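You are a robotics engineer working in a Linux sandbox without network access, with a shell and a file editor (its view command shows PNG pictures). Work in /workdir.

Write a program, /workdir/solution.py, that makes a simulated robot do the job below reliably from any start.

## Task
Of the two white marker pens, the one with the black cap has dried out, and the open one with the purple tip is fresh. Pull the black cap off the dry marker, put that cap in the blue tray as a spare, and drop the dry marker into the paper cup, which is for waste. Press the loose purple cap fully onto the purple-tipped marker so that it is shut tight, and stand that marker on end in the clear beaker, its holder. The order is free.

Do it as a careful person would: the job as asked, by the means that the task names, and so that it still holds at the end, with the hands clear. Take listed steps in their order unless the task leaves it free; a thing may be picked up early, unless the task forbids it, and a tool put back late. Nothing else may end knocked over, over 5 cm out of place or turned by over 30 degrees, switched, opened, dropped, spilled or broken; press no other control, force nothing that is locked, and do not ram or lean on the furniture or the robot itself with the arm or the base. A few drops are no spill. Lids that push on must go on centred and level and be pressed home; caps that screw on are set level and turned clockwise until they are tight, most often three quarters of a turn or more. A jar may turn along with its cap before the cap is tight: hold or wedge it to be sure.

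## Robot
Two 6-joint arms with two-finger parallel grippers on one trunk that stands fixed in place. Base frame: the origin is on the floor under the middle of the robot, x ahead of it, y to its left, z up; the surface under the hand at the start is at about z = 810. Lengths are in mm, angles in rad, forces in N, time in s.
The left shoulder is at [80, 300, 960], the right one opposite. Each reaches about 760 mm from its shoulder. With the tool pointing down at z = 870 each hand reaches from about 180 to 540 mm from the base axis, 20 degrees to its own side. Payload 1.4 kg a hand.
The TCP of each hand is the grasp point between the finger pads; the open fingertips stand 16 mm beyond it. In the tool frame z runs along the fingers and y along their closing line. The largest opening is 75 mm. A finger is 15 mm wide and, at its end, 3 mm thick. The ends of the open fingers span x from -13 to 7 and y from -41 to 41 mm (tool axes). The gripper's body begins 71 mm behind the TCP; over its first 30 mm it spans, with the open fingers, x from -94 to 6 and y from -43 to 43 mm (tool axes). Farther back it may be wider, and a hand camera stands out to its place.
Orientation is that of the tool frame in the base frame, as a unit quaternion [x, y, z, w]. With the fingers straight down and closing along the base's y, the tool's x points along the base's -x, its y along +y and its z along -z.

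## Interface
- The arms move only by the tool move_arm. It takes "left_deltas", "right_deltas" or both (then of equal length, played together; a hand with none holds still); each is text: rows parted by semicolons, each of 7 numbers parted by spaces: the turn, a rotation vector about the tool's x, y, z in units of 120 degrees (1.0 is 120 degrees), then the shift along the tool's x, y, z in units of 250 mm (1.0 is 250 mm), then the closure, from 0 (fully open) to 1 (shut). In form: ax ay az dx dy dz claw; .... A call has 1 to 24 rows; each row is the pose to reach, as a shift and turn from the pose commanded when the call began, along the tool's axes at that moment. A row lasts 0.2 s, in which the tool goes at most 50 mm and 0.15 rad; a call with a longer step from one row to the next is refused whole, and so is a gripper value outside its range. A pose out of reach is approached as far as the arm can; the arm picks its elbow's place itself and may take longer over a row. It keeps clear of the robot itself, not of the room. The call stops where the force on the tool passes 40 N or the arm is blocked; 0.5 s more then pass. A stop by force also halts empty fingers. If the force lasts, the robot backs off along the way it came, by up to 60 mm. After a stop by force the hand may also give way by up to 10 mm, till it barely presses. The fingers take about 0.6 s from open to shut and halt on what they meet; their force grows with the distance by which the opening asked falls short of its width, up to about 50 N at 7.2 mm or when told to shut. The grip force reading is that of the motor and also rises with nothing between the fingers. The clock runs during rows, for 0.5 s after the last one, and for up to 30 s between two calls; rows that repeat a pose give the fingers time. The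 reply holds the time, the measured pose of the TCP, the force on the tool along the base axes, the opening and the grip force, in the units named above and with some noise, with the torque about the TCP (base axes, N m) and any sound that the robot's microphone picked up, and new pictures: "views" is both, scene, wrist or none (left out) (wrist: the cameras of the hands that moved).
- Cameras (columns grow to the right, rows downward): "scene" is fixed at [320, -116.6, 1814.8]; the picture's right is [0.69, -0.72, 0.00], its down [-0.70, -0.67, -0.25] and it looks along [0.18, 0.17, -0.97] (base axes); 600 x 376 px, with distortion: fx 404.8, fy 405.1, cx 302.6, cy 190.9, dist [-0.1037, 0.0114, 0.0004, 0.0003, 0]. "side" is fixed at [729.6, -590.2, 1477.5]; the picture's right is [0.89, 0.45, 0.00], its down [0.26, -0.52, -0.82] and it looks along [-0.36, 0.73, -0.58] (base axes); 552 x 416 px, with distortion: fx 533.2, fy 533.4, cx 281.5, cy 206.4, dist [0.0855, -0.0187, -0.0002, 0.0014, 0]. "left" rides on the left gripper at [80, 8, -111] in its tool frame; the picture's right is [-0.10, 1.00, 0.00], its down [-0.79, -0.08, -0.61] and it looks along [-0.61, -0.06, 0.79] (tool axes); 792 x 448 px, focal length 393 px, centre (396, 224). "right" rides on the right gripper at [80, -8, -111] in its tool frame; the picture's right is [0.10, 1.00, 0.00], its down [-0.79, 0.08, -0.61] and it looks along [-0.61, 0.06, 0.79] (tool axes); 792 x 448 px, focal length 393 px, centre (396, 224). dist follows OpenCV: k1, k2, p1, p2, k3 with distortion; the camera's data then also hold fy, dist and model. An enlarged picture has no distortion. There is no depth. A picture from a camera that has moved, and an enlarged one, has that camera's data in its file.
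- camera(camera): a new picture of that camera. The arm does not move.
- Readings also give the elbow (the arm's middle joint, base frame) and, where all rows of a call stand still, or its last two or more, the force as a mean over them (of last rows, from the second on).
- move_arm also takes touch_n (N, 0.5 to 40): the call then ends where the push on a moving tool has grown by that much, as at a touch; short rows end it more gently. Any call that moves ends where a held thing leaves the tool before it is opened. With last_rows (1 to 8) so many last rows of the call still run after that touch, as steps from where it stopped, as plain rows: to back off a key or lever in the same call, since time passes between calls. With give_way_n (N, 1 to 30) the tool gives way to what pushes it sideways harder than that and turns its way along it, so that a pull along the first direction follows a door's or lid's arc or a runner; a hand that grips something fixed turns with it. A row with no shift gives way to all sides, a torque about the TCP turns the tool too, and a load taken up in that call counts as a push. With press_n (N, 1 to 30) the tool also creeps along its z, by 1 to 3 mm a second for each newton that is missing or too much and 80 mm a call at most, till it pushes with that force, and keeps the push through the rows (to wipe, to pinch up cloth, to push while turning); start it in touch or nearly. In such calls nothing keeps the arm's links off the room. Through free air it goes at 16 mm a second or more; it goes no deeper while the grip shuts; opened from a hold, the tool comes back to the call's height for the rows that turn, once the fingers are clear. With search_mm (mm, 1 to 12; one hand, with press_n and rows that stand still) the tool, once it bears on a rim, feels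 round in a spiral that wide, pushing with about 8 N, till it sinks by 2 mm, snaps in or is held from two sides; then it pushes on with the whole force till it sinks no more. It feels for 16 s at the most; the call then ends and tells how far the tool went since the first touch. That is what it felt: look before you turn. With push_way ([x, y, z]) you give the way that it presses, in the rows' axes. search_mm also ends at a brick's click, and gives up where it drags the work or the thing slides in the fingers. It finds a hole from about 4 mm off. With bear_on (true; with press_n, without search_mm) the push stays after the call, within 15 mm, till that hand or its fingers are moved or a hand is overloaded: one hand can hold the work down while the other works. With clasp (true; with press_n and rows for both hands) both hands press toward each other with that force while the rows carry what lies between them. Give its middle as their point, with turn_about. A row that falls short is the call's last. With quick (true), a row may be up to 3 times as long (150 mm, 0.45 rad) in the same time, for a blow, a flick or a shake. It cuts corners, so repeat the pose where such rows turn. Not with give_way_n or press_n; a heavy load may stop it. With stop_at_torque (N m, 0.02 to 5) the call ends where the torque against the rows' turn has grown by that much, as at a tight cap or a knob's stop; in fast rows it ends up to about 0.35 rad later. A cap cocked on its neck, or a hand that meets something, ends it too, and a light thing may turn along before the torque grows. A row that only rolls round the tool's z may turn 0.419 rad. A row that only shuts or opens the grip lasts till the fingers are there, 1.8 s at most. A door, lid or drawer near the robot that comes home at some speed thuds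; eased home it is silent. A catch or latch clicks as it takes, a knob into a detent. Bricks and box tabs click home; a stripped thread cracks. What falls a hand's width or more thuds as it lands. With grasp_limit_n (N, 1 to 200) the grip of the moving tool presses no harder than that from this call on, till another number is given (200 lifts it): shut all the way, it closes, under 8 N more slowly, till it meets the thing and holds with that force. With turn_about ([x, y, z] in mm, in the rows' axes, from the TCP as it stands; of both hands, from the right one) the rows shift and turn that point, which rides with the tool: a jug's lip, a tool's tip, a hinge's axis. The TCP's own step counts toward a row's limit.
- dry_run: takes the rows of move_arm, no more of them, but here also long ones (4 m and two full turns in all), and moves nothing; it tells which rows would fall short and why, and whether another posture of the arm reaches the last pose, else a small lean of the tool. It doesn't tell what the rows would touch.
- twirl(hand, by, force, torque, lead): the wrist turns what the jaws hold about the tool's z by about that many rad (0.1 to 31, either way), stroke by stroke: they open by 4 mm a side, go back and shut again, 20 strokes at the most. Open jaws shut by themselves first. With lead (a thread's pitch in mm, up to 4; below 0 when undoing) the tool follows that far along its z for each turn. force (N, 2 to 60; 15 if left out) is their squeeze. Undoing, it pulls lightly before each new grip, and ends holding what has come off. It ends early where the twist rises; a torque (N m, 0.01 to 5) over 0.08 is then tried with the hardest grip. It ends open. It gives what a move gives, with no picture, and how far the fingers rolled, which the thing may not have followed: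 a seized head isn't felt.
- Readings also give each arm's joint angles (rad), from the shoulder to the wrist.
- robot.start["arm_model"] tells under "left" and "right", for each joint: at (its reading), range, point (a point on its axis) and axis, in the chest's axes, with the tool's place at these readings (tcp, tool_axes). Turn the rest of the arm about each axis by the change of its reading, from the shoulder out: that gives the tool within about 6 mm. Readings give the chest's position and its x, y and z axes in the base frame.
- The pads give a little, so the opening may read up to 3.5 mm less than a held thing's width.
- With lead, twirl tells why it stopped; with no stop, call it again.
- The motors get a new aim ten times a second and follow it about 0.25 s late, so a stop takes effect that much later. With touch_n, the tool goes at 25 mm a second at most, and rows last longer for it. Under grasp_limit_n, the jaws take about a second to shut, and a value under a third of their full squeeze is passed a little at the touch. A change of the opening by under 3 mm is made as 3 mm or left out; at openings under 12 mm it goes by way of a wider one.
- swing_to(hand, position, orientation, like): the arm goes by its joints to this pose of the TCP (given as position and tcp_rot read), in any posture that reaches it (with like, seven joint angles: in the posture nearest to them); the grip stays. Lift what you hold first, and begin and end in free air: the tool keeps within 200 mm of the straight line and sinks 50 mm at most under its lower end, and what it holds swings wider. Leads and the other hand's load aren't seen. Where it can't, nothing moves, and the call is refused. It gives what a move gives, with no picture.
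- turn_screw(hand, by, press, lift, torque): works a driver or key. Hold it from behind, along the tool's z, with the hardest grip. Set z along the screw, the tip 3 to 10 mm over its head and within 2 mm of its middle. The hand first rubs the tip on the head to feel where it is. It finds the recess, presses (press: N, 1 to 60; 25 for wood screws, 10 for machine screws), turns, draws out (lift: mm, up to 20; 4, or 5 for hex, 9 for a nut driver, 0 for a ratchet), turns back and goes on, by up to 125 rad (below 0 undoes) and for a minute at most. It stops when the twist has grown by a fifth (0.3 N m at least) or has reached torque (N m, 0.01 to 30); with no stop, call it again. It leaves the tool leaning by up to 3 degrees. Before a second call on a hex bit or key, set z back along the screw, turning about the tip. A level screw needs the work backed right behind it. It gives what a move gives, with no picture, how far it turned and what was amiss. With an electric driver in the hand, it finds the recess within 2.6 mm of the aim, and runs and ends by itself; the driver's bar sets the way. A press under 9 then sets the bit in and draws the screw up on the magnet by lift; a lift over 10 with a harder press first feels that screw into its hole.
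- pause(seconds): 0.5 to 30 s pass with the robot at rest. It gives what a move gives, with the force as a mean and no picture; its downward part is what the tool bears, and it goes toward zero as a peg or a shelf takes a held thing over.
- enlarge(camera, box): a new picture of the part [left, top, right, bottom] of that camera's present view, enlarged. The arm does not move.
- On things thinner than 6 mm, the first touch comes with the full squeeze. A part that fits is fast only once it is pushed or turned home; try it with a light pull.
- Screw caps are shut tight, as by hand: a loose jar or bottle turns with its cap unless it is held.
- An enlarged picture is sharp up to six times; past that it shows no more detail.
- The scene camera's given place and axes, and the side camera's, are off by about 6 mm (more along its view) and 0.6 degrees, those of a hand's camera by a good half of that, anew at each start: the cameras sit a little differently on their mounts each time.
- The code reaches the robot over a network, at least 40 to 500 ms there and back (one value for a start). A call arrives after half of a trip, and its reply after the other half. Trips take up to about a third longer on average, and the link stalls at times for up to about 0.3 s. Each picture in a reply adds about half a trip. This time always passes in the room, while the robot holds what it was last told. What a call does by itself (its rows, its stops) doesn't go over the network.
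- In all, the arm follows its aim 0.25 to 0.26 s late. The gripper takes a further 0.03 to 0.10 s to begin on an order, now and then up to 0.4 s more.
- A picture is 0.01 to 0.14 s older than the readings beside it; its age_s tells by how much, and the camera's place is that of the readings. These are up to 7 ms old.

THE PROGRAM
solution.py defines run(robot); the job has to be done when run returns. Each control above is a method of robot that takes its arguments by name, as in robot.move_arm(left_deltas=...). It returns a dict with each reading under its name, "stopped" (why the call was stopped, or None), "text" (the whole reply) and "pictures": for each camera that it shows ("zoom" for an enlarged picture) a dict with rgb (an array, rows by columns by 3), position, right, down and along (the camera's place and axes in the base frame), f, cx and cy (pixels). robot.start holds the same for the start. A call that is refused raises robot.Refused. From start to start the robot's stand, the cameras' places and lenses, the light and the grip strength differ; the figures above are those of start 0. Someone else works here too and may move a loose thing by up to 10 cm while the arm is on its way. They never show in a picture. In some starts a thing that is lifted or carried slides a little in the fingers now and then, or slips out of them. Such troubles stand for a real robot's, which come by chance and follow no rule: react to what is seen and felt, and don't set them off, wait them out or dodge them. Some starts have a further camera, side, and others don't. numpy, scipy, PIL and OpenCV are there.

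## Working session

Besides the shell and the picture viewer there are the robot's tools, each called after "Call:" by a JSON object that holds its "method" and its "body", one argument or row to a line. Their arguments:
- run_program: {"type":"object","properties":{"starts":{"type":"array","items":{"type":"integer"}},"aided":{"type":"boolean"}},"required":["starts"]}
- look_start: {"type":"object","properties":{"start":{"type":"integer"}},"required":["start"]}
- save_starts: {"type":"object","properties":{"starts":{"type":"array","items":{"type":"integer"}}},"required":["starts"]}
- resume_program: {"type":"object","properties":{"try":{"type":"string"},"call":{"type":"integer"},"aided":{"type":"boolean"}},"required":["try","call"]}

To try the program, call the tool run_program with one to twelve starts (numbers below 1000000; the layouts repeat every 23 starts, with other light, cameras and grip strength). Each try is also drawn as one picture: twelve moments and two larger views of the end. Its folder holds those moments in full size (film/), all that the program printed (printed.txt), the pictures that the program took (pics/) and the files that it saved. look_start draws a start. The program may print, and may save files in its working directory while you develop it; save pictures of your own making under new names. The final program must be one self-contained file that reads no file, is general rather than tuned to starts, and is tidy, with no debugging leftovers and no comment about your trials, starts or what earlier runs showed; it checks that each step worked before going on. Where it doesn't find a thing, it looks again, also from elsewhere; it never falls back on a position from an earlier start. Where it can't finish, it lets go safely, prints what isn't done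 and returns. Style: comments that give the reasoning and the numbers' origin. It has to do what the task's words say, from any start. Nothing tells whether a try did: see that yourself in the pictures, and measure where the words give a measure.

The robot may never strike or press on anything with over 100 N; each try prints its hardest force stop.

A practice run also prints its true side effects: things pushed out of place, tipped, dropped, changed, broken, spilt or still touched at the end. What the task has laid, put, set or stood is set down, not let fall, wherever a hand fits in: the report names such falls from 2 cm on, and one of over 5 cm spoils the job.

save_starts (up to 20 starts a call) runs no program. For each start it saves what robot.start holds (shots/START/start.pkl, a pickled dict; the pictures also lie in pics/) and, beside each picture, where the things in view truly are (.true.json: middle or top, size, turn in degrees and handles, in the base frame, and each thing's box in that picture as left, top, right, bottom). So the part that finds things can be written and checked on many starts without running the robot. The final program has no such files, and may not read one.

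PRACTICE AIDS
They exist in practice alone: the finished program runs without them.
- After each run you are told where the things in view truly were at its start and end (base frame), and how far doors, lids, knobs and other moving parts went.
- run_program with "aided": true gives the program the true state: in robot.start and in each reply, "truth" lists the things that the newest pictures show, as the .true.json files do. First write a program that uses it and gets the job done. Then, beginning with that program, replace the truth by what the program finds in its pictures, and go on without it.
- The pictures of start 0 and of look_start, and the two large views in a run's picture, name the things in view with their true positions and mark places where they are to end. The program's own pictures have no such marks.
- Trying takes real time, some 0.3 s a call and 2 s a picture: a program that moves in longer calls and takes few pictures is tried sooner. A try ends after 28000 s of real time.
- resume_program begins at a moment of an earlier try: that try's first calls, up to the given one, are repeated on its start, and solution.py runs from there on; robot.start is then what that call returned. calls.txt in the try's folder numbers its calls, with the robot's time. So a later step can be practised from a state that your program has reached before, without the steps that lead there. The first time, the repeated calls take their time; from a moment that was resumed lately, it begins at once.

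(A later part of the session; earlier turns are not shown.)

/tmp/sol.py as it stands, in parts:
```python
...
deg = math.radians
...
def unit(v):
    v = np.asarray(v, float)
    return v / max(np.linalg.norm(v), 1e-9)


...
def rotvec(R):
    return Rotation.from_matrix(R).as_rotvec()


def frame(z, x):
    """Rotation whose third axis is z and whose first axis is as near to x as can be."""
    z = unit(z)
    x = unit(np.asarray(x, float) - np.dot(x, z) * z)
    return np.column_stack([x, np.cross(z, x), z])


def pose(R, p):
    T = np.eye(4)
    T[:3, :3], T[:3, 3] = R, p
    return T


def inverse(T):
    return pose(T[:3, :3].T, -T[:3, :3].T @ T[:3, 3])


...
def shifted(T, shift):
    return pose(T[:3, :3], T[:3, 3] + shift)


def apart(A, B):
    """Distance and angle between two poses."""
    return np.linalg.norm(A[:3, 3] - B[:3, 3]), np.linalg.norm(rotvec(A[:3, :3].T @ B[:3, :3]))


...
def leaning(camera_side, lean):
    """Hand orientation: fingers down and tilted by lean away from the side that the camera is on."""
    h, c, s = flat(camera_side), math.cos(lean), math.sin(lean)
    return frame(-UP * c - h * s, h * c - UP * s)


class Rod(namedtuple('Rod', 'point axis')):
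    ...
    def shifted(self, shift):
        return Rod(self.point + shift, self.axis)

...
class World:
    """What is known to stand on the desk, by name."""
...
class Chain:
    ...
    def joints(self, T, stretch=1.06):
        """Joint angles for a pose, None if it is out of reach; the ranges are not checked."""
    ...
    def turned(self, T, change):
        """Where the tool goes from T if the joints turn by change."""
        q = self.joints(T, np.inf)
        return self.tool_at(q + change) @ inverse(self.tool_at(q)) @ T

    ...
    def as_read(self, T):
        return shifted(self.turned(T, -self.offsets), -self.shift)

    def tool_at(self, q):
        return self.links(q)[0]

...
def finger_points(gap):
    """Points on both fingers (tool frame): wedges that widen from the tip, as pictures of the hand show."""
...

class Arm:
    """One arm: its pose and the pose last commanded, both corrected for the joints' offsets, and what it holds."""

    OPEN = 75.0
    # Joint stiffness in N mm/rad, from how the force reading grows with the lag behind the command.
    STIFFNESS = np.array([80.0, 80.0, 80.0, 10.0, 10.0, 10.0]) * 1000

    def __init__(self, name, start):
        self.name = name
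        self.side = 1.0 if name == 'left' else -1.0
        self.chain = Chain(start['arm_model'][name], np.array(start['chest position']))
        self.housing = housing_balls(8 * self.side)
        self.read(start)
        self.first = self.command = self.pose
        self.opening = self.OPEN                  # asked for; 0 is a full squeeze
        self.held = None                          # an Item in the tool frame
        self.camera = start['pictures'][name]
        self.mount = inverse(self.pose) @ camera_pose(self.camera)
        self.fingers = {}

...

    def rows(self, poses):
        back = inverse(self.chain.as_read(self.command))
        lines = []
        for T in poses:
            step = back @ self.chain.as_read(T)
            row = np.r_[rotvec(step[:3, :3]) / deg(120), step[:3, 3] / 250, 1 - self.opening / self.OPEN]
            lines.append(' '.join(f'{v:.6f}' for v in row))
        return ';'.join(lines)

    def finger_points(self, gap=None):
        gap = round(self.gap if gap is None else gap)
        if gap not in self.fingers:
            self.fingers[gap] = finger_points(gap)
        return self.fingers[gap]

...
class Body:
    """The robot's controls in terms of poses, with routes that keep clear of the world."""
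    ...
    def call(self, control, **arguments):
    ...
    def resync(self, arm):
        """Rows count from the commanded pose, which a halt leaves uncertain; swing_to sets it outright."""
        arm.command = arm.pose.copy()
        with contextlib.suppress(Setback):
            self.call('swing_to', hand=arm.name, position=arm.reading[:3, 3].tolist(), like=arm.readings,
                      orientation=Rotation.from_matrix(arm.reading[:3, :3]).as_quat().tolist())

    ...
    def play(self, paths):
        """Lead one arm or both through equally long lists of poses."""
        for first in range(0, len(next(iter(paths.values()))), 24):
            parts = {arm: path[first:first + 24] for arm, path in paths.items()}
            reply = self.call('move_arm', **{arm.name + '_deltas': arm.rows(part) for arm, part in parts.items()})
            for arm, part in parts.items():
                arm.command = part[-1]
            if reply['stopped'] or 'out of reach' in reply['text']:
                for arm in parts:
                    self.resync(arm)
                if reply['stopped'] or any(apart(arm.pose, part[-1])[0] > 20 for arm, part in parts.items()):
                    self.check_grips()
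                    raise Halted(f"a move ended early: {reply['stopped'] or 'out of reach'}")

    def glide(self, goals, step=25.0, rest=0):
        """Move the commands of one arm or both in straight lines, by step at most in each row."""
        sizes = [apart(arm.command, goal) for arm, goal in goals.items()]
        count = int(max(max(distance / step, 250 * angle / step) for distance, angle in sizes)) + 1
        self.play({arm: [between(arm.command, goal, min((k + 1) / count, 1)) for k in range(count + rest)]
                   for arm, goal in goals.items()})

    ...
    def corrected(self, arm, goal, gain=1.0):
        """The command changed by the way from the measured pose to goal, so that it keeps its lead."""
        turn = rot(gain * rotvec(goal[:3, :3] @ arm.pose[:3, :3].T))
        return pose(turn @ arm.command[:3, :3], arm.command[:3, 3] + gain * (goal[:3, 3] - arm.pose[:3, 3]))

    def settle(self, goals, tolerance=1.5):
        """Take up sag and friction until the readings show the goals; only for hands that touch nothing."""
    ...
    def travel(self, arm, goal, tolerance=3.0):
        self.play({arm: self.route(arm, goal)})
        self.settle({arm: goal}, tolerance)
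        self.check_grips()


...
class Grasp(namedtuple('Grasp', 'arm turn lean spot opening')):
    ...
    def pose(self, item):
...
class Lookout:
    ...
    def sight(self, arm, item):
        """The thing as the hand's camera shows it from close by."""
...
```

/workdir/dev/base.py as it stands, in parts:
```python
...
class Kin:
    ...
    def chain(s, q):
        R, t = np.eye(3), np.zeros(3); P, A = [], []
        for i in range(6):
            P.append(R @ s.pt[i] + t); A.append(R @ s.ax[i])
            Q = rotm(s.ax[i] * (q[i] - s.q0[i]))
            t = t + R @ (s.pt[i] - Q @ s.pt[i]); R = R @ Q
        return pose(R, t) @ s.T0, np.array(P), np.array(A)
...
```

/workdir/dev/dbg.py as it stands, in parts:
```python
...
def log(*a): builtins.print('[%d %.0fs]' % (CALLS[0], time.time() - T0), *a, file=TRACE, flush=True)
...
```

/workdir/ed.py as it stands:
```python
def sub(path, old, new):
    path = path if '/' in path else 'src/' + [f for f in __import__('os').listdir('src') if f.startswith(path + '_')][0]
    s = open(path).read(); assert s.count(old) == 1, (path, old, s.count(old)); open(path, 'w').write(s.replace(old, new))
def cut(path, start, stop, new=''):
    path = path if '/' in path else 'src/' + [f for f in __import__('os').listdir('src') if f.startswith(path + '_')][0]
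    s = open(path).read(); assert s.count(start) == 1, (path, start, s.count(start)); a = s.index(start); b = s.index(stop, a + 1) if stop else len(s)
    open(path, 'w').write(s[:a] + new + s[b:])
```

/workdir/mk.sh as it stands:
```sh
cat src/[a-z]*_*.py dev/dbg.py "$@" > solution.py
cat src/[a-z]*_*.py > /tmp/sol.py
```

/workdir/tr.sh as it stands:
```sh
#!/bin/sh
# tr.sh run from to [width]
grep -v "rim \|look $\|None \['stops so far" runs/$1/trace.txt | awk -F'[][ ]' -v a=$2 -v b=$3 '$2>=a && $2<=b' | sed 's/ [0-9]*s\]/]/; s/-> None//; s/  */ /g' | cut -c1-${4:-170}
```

Call:
{"method": "run_program", "body": {
  "starts": [0,5,8,12],
  "aided": true
}}

```text
start 0: the program ran to its end; ended at 63 s after 36 calls; force stops 0; side effects: none; picture: runs/027_start0/film.png
truly, at the start (base frame, mm): marker middle [470.0, 161.0, 819.0], turned 0.0 degrees; paper cup middle [620.0, 110.0, 866.0], turned 0.0 degrees; marker middle [500.0, -89.0, 819.0], turned 0.0 degrees; beaker middle [560.0, -170.0, 875.0], turned 0.0 degrees; parts tray middle [550.0, 430.0, 845.0], turned 90.0 degrees; experiment module middle [590.0, -390.0, 860.0], turned 0.0 degrees; marker cap middle [470.0, 108.0, 819.0], turned 0.0 degrees; marker cap middle [460.0, 70.0, 831.0], turned 0.0 degrees; first desk left drawer middle [542.0, 370.0, 691.0], slid to 0.0 (shut 0.0, open 320.0); first desk right drawer middle [542.0, -230.0, 691.0], slid to 0.0 (shut 0.0, open 320.0); first power console voltage knob middle [751.0, 330.0, 925.0], turned to -0.0 degrees (shut 0.0, open 228.0); first power console direct voltage knob middle [751.0, -280.0, 930.0], turned to 0.0 degrees (shut 0.0, open 240.0); first power console direct current switch middle [755.0,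 -180.0, 910.0], turned to -7.0 degrees (shut -7.0, open 7.0); first power console start button middle [755.0, 522.0, 890.0], slid to -0.0 (shut 0.0, open 3.0)
truly, at the end (base frame, mm): marker middle [470.0, 161.0, 819.0], turned 0.0 degrees; paper cup middle [620.0, 110.0, 866.0], turned 0.0 degrees; marker middle [500.0, -89.0, 819.0], turned 0.0 degrees; beaker middle [560.0, -170.0, 875.0], turned 0.0 degrees; marker cap middle [470.0, 108.0, 819.0], turned 0.0 degrees; experiment module middle [590.0, -390.0, 860.0], turned 0.0 degrees; parts tray middle [550.0, 430.0, 845.0], turned 90.0 degrees; marker cap middle [460.0, 70.0, 831.0], turned 0.0 degrees; first desk left drawer middle [542.0, 370.0, 691.0], slid to 0.0 (shut 0.0, open 320.0); first desk right drawer middle [542.0, -230.0, 691.0], slid to 0.0 (shut 0.0, open 320.0); first power console direct voltage knob middle [751.0, -280.0, 930.0], turned to 0.0 degrees (shut 0.0, open 240.0); first power console voltage knob middle [751.0, 330.0, 925.0], turned to -0.0 degrees (shut 0.0, open 228.0); first power console direct current switch middle [755.0, -180.0, 910.0], turned to -7.0 degrees (shut -7.0, open 7.0)
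truly, parts that move: first desk left drawer slides from 0 (shut) to 320 (open) mm: 0 at the start, 0 to 0 on the way, 0 at the end; first desk right drawer slides from 0 (shut) to 320 (open) mm: 0 at the start, 0 to 0 on the way, 0 at the end; first power console voltage knob turns from 0 (shut) to 228 (open) degrees: -0 at the start, -0 to -0 on the way, -0 at the end; first power console direct voltage knob turns from 0 (shut) to 240 (open) degrees: 0 at the start, 0 to 0 on the way, 0 at the end; first power console direct current switch turns from -7 (shut) to 7 (open) degrees: -7 at the start, -7 to -7 on the way, -7 at the end; first power console start button slides from 0 (shut) to 3 (open) mm: -0 at the start, -0 to -0 on the way, -0 at the end; first resistance box tens knob turns from 0 (shut) to 270 (open) degrees: 0 at the start, 0 to 0 on the way, 0 at the end; first milliammeter input switch turns from -7 (shut) to 7 (open) degrees: -7 at the start, -7 to -7 on the way, -7 at the end

start 5: the program ran to its end; ended at 63 s after 36 calls; force stops 0; side effects: none; picture: runs/027_start5/film.png
truly, at the start (base frame, mm): marker middle [420.0, 161.0, 819.0], turned 0.0 degrees; paper cup middle [570.0, 110.0, 866.0], turned 0.0 degrees; marker middle [450.0, -89.0, 819.0], turned 0.0 degrees; beaker middle [510.0, -170.0, 875.0], turned 0.0 degrees; experiment module middle [540.0, -390.0, 860.0], turned 0.0 degrees; first desk right drawer middle [492.0, -230.0, 691.0], slid to 0.0 (shut 0.0, open 320.0); marker cap middle [420.0, 108.0, 819.0], turned 0.0 degrees; parts tray middle [500.0, 430.0, 845.0], turned 90.0 degrees; marker cap middle [410.0, 70.0, 831.0], turned 0.0 degrees; first desk left drawer middle [492.0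, 370.0, 691.0], slid to 0.0 (shut 0.0, open 320.0); first power console direct voltage knob middle [701.0, -280.0, 930.0], turned to 0.0 degrees (shut 0.0, open 240.0); first power console direct current switch middle [705.0, -180.0, 910.0], turned to -7.0 degrees (shut -7.0, open 7.0); first power console voltage knob middle [701.0, 330.0, 925.0], turned to -0.0 degrees (shut 0.0, open 228.0)
truly, at the end (base frame, mm): marker middle [420.0, 161.0, 819.0], turned 0.0 degrees; paper cup middle [570.0, 110.0, 866.0], turned 0.0 degrees; marker middle [450.0, -89.0, 819.0], turned 0.0 degrees; beaker middle [510.0, -170.0, 875.0], turned 0.0 degrees; experiment module middle [540.0, -390.0, 860.0], turned 0.0 degrees; parts tray middle [500.0, 430.0, 845.0], turned 90.0 degrees; marker cap middle [420.0, 108.0, 819.0], turned 0.0 degrees; marker cap middle [410.0, 70.0, 831.0], turned 0.0 degrees; first desk left drawer middle [492.0, 370.0, 691.0], slid to 0.0 (shut 0.0, open 320.0); first power console direct voltage knob middle [701.0, -280.0, 930.0], turned to 0.0 degrees (shut 0.0, open 240.0); first desk right drawer middle [492.0, -230.0, 691.0], slid to 0.0 (shut 0.0, open 320.0); first power console voltage knob middle [701.0, 330.0, 925.0], turned to -0.0 degrees (shut 0.0, open 228.0); first power console direct current switch middle [705.0, -180.0, 910.0], turned to -7.0 degrees (shut -7.0, open 7.0); first power console start button middle [705.0, 522.0, 890.0], slid to -0.0 (shut 0.0, open 3.0); first reverse contactor plunger middle [677.0, 377.0, 1287.0], slid to -0.0 (shut 0.0, open 5.0); first contactor module stop button middle [744.0, 317.0, 1215.0], slid to -0.0 (shut 0.0, open 3.0)
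truly, parts that move: first desk right drawer slides from 0 (shut) to 320 (open) mm: 0 at the start, 0 to 0 on the way, 0 at the end; first desk left drawer slides from 0 (shut) to 320 (open) mm: 0 at the start, 0 to 0 on the way, 0 at the end; first power console direct voltage knob turns from 0 (shut) to 240 (open) degrees: 0 at the start, 0 to 0 on the way, 0 at the end; first power console direct current switch turns from -7 (shut) to 7 (open) degrees: -7 at the start, -7 to -7 on the way, -7 at the end; first power console voltage knob turns from 0 (shut) to 228 (open) degrees: -0 at the start, -0 to -0 on the way, -0 at the end; first contactor module stop button slides from 0 (shut) to 3 (open) mm: -0 at the start, -0 to -0 on the way, -0 at the end; first resistance box hundreds knob turns from 0 (shut) to 270 (open) degrees: 270 at the start, 270 to 270 on the way, 270 at the end; first reverse contactor plunger slides from 0 (shut) to 5 (open) mm: -0 at the start, -0 to -0 on the way, -0 at the end

start 8: the program ran to its end; ended at 72 s after 36 calls; force stops 0; side effects: none; picture: runs/027_start8/film.png
truly, at the start (base frame, mm): marker middle [420.0, 161.0, 819.0], turned 0.0 degrees; paper cup middle [570.0, 110.0, 866.0], turned 0.0 degrees; marker middle [450.0, -89.0, 819.0], turned 0.0 degrees; beaker middle [510.0, -170.0, 875.0], turned 0.0 degrees; experiment module middle [540.0, -390.0, 860.0], turned 0.0 degrees; first desk right drawer middle [492.0, -230.0, 691.0], slid to 0.0 (shut 0.0, open 320.0); marker cap middle [420.0, 108.0, 819.0], turned 0.0 degrees; parts tray middle [500.0, 430.0, 845.0], turned 90.0 degrees; marker cap middle [410.0, 70.0, 831.0], turned 0.0 degrees; first desk left drawer middle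 [492.0, 370.0, 691.0], slid to 0.0 (shut 0.0, open 320.0); first power console direct voltage knob middle [701.0, -280.0, 930.0], turned to 0.0 degrees (shut 0.0, open 240.0); first power console direct current switch middle [705.0, -180.0, 910.0], turned to -7.0 degrees (shut -7.0, open 7.0); first power console voltage knob middle [701.0, 330.0, 925.0], turned to -0.0 degrees (shut 0.0, open 228.0)
truly, at the end (base frame, mm): marker middle [420.0, 161.0, 819.0], turned 0.0 degrees; paper cup middle [570.0, 110.0, 866.0], turned 0.0 degrees; marker middle [450.0, -89.0, 819.0], turned 0.0 degrees; beaker middle [609.0, -170.0, 875.0], turned -1.0 degrees; experiment module middle [540.0, -390.0, 860.0], turned 0.0 degrees; parts tray middle [500.0, 430.0, 845.0], turned 90.0 degrees; marker cap middle [420.0, 108.0, 819.0], turned 0.0 degrees; marker cap middle [410.0, 70.0, 831.0], turned 0.0 degrees; first desk right drawer middle [492.0, -230.0, 691.0], slid to 0.0 (shut 0.0, open 320.0); first desk left drawer middle [492.0, 370.0, 691.0], slid to 0.0 (shut 0.0, open 320.0); first power console direct voltage knob middle [701.0, -280.0, 930.0], turned to 0.0 degrees (shut 0.0, open 240.0); first power console voltage knob middle [701.0, 330.0, 925.0], turned to -0.0 degrees (shut 0.0, open 228.0); first power console direct current switch middle [705.0, -180.0, 910.0], turned to -7.0 degrees (shut -7.0, open 7.0); first power console start button middle [705.0, 522.0, 890.0], slid to -0.0 (shut 0.0, open 3.0); first reverse contactor plunger middle [677.0, 377.0, 1287.0], slid to -0.0 (shut 0.0, open 5.0); first contactor module stop button middle [744.0, 317.0, 1215.0], slid to -0.0 (shut 0.0, open 3.0)
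truly, parts that move: first desk right drawer slides from 0 (shut) to 320 (open) mm: 0 at the start, 0 to 0 on the way, 0 at the end; first desk left drawer slides from 0 (shut) to 320 (open) mm: 0 at the start, 0 to 0 on the way, 0 at the end; first power console direct voltage knob turns from 0 (shut) to 240 (open) degrees: 0 at the start, 0 to 0 on the way, 0 at the end; first power console direct current switch turns from -7 (shut) to 7 (open) degrees: -7 at the start, -7 to -7 on the way, -7 at the end; first power console voltage knob turns from 0 (shut) to 228 (open) degrees: -0 at the start, -0 to -0 on the way, -0 at the end; first contactor module stop button slides from 0 (shut) to 3 (open) mm: -0 at the start, -0 to -0 on the way, -0 at the end; first resistance box hundreds knob turns from 0 (shut) to 270 (open) degrees: 270 at the start, 270 to 270 on the way, 270 at the end; first reverse contactor plunger slides from 0 (shut) to 5 (open) mm: -0 at the start, -0 to -0 on the way, -0 at the end

start 12: the program ran to its end; ended at 62 s after 36 calls; force stops 0; side effects: none; picture: runs/027_start12/film.png
truly, at the start (base frame, mm): marker middle [470.0, 161.0, 819.0], turned 0.0 degrees; paper cup middle [620.0, 110.0, 866.0], turned 0.0 degrees; marker middle [500.0, -89.0, 819.0], turned 0.0 degrees; beaker middle [560.0, -170.0, 875.0], turned 0.0 degrees; parts tray middle [550.0, 430.0, 845.0], turned 90.0 degrees; experiment module middle [590.0, -390.0, 860.0], turned 0.0 degrees; marker cap middle [470.0, 108.0, 819.0], turned 0.0 degrees; marker cap middle [460.0, 70.0, 831.0], turned 0.0 degrees; first desk left drawer middle [542.0, 370.0, 691.0], slid to 0.0 (shut 0.0, open 320.0); first desk right drawer middle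 [542.0, -230.0, 691.0], slid to 0.0 (shut 0.0, open 320.0); first power console voltage knob middle [751.0, 330.0, 925.0], turned to -0.0 degrees (shut 0.0, open 228.0); first power console direct voltage knob middle [751.0, -280.0, 930.0], turned to 0.0 degrees (shut 0.0, open 240.0); first power console direct current switch middle [755.0, -180.0, 910.0], turned to -7.0 degrees (shut -7.0, open 7.0); first power console start button middle [755.0, 522.0, 890.0], slid to -0.0 (shut 0.0, open 3.0)
truly, at the end (base frame, mm): marker middle [470.0, 161.0, 819.0], turned 0.0 degrees; paper cup middle [620.0, 110.0, 866.0], turned 0.0 degrees; marker middle [500.0, -89.0, 819.0], turned 0.0 degrees; beaker middle [560.0, -170.0, 875.0], turned 0.0 degrees; marker cap middle [470.0, 108.0, 819.0], turned 0.0 degrees; parts tray middle [550.0, 430.0, 845.0], turned 90.0 degrees; experiment module middle [590.0, -390.0, 860.0], turned 0.0 degrees; marker cap middle [460.0, 70.0, 831.0], turned 0.0 degrees; first desk left drawer middle [542.0, 370.0, 691.0], slid to 0.0 (shut 0.0, open 320.0); first desk right drawer middle [542.0, -230.0, 691.0], slid to 0.0 (shut 0.0, open 320.0); first power console direct voltage knob middle [751.0, -280.0, 930.0], turned to 0.0 degrees (shut 0.0, open 240.0); first power console voltage knob middle [751.0, 330.0, 925.0], turned to -0.0 degrees (shut 0.0, open 228.0); first power console direct current switch middle [755.0, -180.0, 910.0], turned to -7.0 degrees (shut -7.0, open 7.0)
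truly, parts that move: first desk left drawer slides from 0 (shut) to 320 (open) mm: 0 at the start, 0 to 0 on the way, 0 at the end; first desk right drawer slides from 0 (shut) to 320 (open) mm: 0 at the start, 0 to 0 on the way, 0 at the end; first power console voltage knob turns from 0 (shut) to 228 (open) degrees: -0 at the start, -0 to -0 on the way, -0 at the end; first power console direct voltage knob turns from 0 (shut) to 240 (open) degrees: 0 at the start, 0 to 0 on the way, 0 at the end; first power console direct current switch turns from -7 (shut) to 7 (open) degrees: -7 at the start, -7 to -7 on the way, -7 at the end; first power console start button slides from 0 (shut) to 3 (open) mm: -0 at the start, -0 to -0 on the way, -0 at the end; first resistance box tens knob turns from 0 (shut) to 270 (open) degrees: 0 at the start, 0 to 0 on the way, 0 at the end; first resistance box hundreds knob turns from 0 (shut) to 270 (open) degrees: 270 at the start, 270 to 270 on the way, 270 at the end
```

```bash
cd /workdir && for r in runs/027*; do echo $r; cut -d']' -f2 $r/trace.txt; done
```

```text
runs/027_start0
 left 38.5 12.5  6.5  3.5  7.0 58.0 | 40.0 11.5  5.0  3.0 10.0 59.5 | g  1.5  0.6 -2.9  3.2 -1.1  3.3
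 left 38.5 15.0 12.0 13.5  3.5 55.0 | 38.0 13.0 -1.0  3.0  3.0 54.5 | g  0.1 -10.8 10.2 -5.9 -2.0  0.9
 left 37.5 10.5 11.0 10.0  1.5 56.5 | 37.5  8.0  7.0  6.0  3.0 55.5 | g  2.3 -2.0 -1.6  3.9 -3.0  3.0
 right  3.0  8.0  6.0  3.0 50.0  5.5 |  3.5  7.5  2.5 -0.5 50.0  5.0 | g -0.1 -3.7  1.8 -3.4  1.2 -0.6
 right  3.5  9.5  4.0  7.5 54.5  2.0 |  5.5 18.0 16.0 11.5 55.0  6.5 | g  2.0 -1.3 -3.1  0.1 -3.6  3.1
 right  3.0 13.0 15.0  8.0 51.0  4.0 |  4.5  3.5  7.5  6.0 53.5  6.0 | g -1.6 -1.3 -4.6  4.1 -0.8  0.6
runs/027_start12
 left 36.5 14.0  9.5  7.5  9.0 55.5 | 38.0 14.0  8.0  5.0  9.0 58.0 | g  0.2 -4.7  1.4 -0.7  0.5  1.4
 left 38.0 16.5 11.0 12.5  7.5 54.0 | 35.0 13.0  5.5  7.0  6.5 55.0 | g  1.1 -1.2 -2.0 -3.5 -0.4  1.1
 left 36.5  7.0  6.0  5.5  5.5 57.0 | 39.0  8.0  8.5  6.5  7.0 54.5 | g -0.8 -3.8  3.1 -1.6 -0.0  1.1
 right  3.5 11.5  8.0  5.5 52.0  3.0 |  4.5 13.0  6.0  3.0 50.5  5.0 | g  1.3 -1.5  0.9 -2.8  0.4 -1.7
 right  1.5 15.5 10.5  7.5 53.5  4.5 |  2.0 11.5 -2.5 -1.5 52.0  7.5 | g -1.7 -0.3 -1.9 -0.3  4.2 -2.4
 right  3.5  6.0  7.0  6.0 54.5  6.5 |  2.5  7.0  8.0  6.5 55.0  5.0 | g -4.1 -4.0  3.3 -2.6  4.2 -6.5
runs/027_start5
 left 36.5 13.0 10.5  6.5  6.0 55.0 | 34.0  8.5 -4.0 -0.5  4.5 55.5 | g -0.2 -3.9  2.8 -3.5 -0.9 -1.4
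 left 34.0 14.0  6.0  5.5  0.5 53.5 | 36.5 17.5 14.0 11.5  4.5 54.5 | g  0.1 -2.9  0.9 -2.7  1.7 -0.9
 left 37.0 10.5  8.5  9.0  5.5 55.0 | 37.5  9.5 10.5  8.0  4.5 53.5 | g  2.0 -1.6  1.6 -4.4 -0.0  1.3
 right  3.5 12.0  7.5  2.5 52.5  6.5 |  3.0 12.0  8.0  4.0 52.0  5.0 | g -1.9 -3.3  2.5 -2.1  3.5 -3.7
 right  1.5 12.5  7.0 10.0 53.0  5.5 |  2.5 14.0  7.0  9.0 52.5  5.0 | g  0.0 -3.1  5.1 -5.3  0.1  0.3
 right  1.0  9.0  9.5  7.5 50.5  5.0 |  4.5  5.0  3.0  3.0 57.0  6.5 | g -2.8 -2.2 -1.3  0.2  3.7 -2.8
runs/027_start8
 left 37.5  8.5  5.0  5.0  8.0 55.0 | 36.0  9.5  3.5  4.0  6.0 53.5 | g  0.7 -1.8  0.2  0.2 -2.4  1.0
 left 37.5 12.0  4.5  6.5  5.5 54.5 | 38.5 12.0  8.5 11.5  6.5 54.0 | g -0.7  1.7 -5.2 -1.2  0.5 -1.1
 left 34.5  7.5  9.5  9.0  3.0 50.5 | 41.0  6.0  5.0  5.5  8.5 55.5 | g  2.6  3.0 -4.4  0.2 -1.6  3.1
 right  1.5 15.5  9.5  9.5 48.0 -0.5 |  1.5 13.5  7.5  5.5 49.5  3.0 | g -1.3 -0.3 -1.5  3.7  0.8 -3.0
 right  3.5 14.0  8.0  8.0 56.0  4.5 |  0.5 15.5  7.0 10.0 55.5  4.0 | g  1.3 -7.0  8.3 -7.3 -2.1  1.2
 right  4.5 12.0 10.5  8.0 57.0  5.0 |  3.5  8.5  7.0  6.0 55.0  4.0 | g -0.8 -0.5  1.1 -2.7  1.0 -3.4
```

```bash
cd /workdir && cat > /tmp/e3.py <<'EOF'
from ed import *
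sub('e', '''
    def __init__(self, name, start):
        self.name = name
''', '''    # Four fifths of the lead in rad that each joint needs before it moves, from its lag in moves to and fro.
    FRICTION = np.array([2.5, 9.0, 6.0, 5.0, 5.5, 4.0]) / 1000

    def __init__(self, name, start):
        self.name = name
''')
sub('e', '''        self.first = self.command = self.pose
''', '''        self.first = self.command = self.pose
        self.aim = Aim(self.reading, np.zeros(6))
''')
sub('e', '''class Arm:
''', '''# The pose as it is sent to the robot, and the share of each joint's friction (-1 to 1) that this makes up for.
Aim = namedtuple('Aim', 'pose drag')


class Arm:
''')
cut('e', "    def rows(self, poses):", "    def finger_points(self", '''    def aims(self, poses):
        """What to send so that the tool follows the poses: each joint leads by its friction in the way that it turns."""
        aims = [self.aim]
        angles = [self.chain.joints(T, np.inf) for T in [self.command, *poses]]
        for T, change in zip(poses, np.diff(angles, axis=0)):
            drag = np.clip(aims[-1].drag + change / 0.002, -1, 1)
            aims.append(Aim(self.chain.as_read(self.chain.turned(T, drag * self.FRICTION)), drag))
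        return aims[1:]

    def rows(self, aims):
        lines = []
        for aim in aims:
            step = inverse(self.aim.pose) @ aim.pose
            row = np.r_[rotvec(step[:3, :3]) / deg(120), step[:3, 3] / 250, 1 - self.opening / self.OPEN]
            lines.append(' '.join(f'{v:.6f}' for v in row))
        return ';'.join(lines)

''')
sub('f', "        arm.command = arm.pose.copy()\n", "        arm.command, arm.aim = arm.pose, Aim(arm.reading, np.zeros(6))\n")
sub('f', '''            reply = self.call('move_arm', **{arm.name + '_deltas': arm.rows(part) for arm, part in parts.items()})
            for arm, part in parts.items():
                arm.command = part[-1]
''', '''            aims = {arm: arm.aims(part) for arm, part in parts.items()}
            reply = self.call('move_arm', **{arm.name + '_deltas': arm.rows(aims[arm]) for arm in parts})
            for arm, part in parts.items():
                arm.command, arm.aim = part[-1], aims[arm][-1]
''')
EOF
python /tmp/e3.py; grep -n "\.command = \|\.command, " src/*.py | cut -c1-170
cat > dev/exp15.py <<'EOF'

def run(robot):
    body = Body(robot, World()); F = Arm.FRICTION.copy()
    for arm in body.arms[:1]:
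        s = arm.side
        for T in (pose(frame([0.02, -0.7 * s, -0.71], [-0.64, 0.54 * s, -0.55]), [400, 200 * s, 1000]),
                  pose(leaning([-1, 0.5 * s, 0], 0.9), [500, 60 * s, 1030])):
            q0 = arm.angles(arm.command); q1 = arm.angles(T)
            body.play({arm: [arm.chain.tool_at(q) for q in np.linspace(q0, q1, 20)]})
            for k in (0, 1, 1.25):
                Arm.FRICTION = F * k; rng = np.random.default_rng(1); first, n, last = [], [], []
                for i in range(8):
                    goal = shifted(T, unit(rng.normal(size=3)) * (3, 10)[i % 2]); c = CALLS[0]
                    body.glide({arm: body.corrected(arm, goal)}, 8.0); first.append(apart(arm.pose, goal)[0])
                    body.settle({arm: goal}, 0.9); n.append(CALLS[0] - c); last.append(apart(arm.pose, goal)[0])
                log(k, np.round(first, 1), n, np.round(last, 1))
EOF
sh mk.sh dev/exp15.py
```

```text
src/e_arm.py:132:        self.first = self.command = self.pose
src/e_arm.py:150:        self.pose, self.command = chain.true(self.reading), chain.true(aim)
src/e_arm.py:161:        angles = [self.chain.joints(T, np.inf) for T in [self.command, *poses]]
src/f_body.py:35:        arm.command, arm.aim = arm.pose, Aim(arm.reading, np.zeros(6))
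src/f_body.py:77:                arm.command, arm.aim = part[-1], aims[arm][-1]
src/f_body.py:87:        sizes = [apart(arm.command, goal) for arm, goal in goals.items()]
src/f_body.py:89:        self.play({arm: [between(arm.command, goal, min((k + 1) / count, 1)) for k in range(count + rest)]
src/f_body.py:93:        self.glide({arm: shifted(arm.command, shift)}, step)
src/f_body.py:123:            self.glide({arm: shifted(arm.command, -3 * UP)}, rest=1)
src/f_body.py:178:        ends = [(T, room(T) - 2) for T in (arm.command, goal)]
src/j_job.py:19:            T = shifted(arm.command, (height - arm.command[2, 3]) * UP)
src/j_job.py:51:            T = shifted(arm.command, distance * direction)
```

Call:
{"method": "run_program", "body": {
  "starts": [3],
  "aided": true
}}

```text
start 3: the program ran to its end; ended at 220 s after 174 calls; force stops 0; side effects: none; picture: runs/028_start3/film.png
truly, at the start (base frame, mm): marker middle [470.0, 161.0, 819.0], turned 0.0 degrees; paper cup middle [620.0, 110.0, 866.0], turned 0.0 degrees; marker middle [500.0, -89.0, 819.0], turned 0.0 degrees; beaker middle [560.0, -170.0, 875.0], turned 0.0 degrees; parts tray middle [550.0, 430.0, 845.0], turned 90.0 degrees; experiment module middle [590.0, -390.0, 860.0], turned 0.0 degrees; marker cap middle [470.0, 108.0, 819.0], turned 0.0 degrees; marker cap middle [460.0, 70.0, 831.0], turned 0.0 degrees; first desk right drawer middle [542.0, -230.0, 691.0], slid to 0.0 (shut 0.0, open 320.0); first desk left drawer middle [542.0, 370.0, 691.0], slid to 0.0 (shut 0.0, open 320.0); first power console direct voltage knob middle [751.0, -280.0, 930.0], turned to 0.0 degrees (shut 0.0, open 240.0); first power console voltage knob middle [751.0,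 330.0, 925.0], turned to -0.0 degrees (shut 0.0, open 228.0); first power console direct current switch middle [755.0, -180.0, 910.0], turned to -7.0 degrees (shut -7.0, open 7.0); first power console start button middle [755.0, 522.0, 890.0], slid to -0.0 (shut 0.0, open 3.0)
truly, at the end (base frame, mm): marker middle [470.0, 161.0, 819.0], turned 0.0 degrees; paper cup middle [620.0, 110.0, 866.0], turned 0.0 degrees; marker middle [500.0, -89.0, 819.0], turned 0.0 degrees; beaker middle [560.0, -170.0, 875.0], turned 0.0 degrees; marker cap middle [460.0, 70.0, 831.0], turned 0.0 degrees; experiment module middle [590.0, -390.0, 860.0], turned 0.0 degrees; marker cap middle [470.0, 108.0, 819.0], turned 0.0 degrees; first desk right drawer middle [542.0, -230.0, 691.0], slid to 0.0 (shut 0.0, open 320.0); first power console direct voltage knob middle [751.0, -280.0, 930.0], turned to 0.0 degrees (shut 0.0, open 240.0); first resistance box tens knob middle [790.0, 121.0, 1265.0], turned to 0.0 degrees (shut 0.0, open 270.0); first power console direct current switch middle [755.0, -180.0, 910.0], turned to -7.0 degrees (shut -7.0, open 7.0); first power console voltage knob middle [751.0, 330.0, 925.0], turned to -0.0 degrees (shut 0.0, open 228.0); first resistance box hundreds knob middle [790.0, 196.0, 1265.0], turned to 270.0 degrees (shut 0.0, open 270.0); first milliammeter input switch middle [794.0, -108.0, 1245.0], turned to -7.0 degrees (shut -7.0, open 7.0); parts tray middle [550.0, 430.0, 845.0], turned 90.0 degrees; first contactor module stop button middle [794.0, 317.0, 1215.0], slid to -0.0 (shut 0.0, open 3.0)
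truly, parts that move: first desk right drawer slides from 0 (shut) to 320 (open) mm: 0 at the start, 0 to 0 on the way, 0 at the end; first desk left drawer slides from 0 (shut) to 320 (open) mm: 0 at the start, 0 to 0 on the way, 0 at the end; first power console direct voltage knob turns from 0 (shut) to 240 (open) degrees: 0 at the start, 0 to 0 on the way, 0 at the end; first power console voltage knob turns from 0 (shut) to 228 (open) degrees: -0 at the start, -0 to -0 on the way, -0 at the end; first power console direct current switch turns from -7 (shut) to 7 (open) degrees: -7 at the start, -7 to -7 on the way, -7 at the end; first power console start button slides from 0 (shut) to 3 (open) mm: -0 at the start, -0 to -0 on the way, -0 at the end; first resistance box tens knob turns from 0 (shut) to 270 (open) degrees: 0 at the start, 0 to 0 on the way, 0 at the end; first resistance box hundreds knob turns from 0 (shut) to 270 (open) degrees: 270 at the start, 270 to 270 on the way, 270 at the end
```

```bash
cd /workdir && for r in runs/028*; do echo $r; cat $r/trace.txt; done
```

```text
runs/028_start3
[35 50s] 0 [1.9 6.1 2.  1.9 4.3 6.6 3.1 4.7] [3, 7, 2, 3, 5, 7, 2, 5] [0.4 3.1 0.6 0.8 0.5 2.2 0.7 0.4]
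[63 92s] 1 [2.7 0.9 2.1 0.8 1.5 1.9 1.5 1.1] [7, 2, 3, 1, 4, 3, 6, 2] [0.6 0.6 0.2 0.8 0.7 0.3 0.6 0.8]
[89 131s] 1.25 [1.  1.4 0.5 1.7 0.7 1.3 0.9 1.2] [7, 5, 1, 4, 1, 2, 2, 4] [0.5 0.5 0.5 0.4 0.7 0.3 0.3 0.5]
[123 185s] 0 [3.  1.1 6.3 3.5 7.2 8.2 7.8 3.6] [7, 2, 3, 4, 4, 4, 7, 2] [2.2 0.6 0.6 0.3 0.5 0.4 0.9 0.6]
[147 222s] 1 [8.8 1.5 3.  0.3 2.7 3.1 2.3 4.4] [6, 3, 2, 1, 2, 2, 6, 2] [0.8 0.7 0.6 0.3 0.2 0.6 0.8 0.6]
[174 263s] 1.25 [2.  1.8 1.8 0.6 2.  1.5 1.3 1.5] [7, 3, 3, 1, 2, 3, 4, 4] [2.9 0.6 0.9 0.6 0.6 0.3 0.3 0.4]
```

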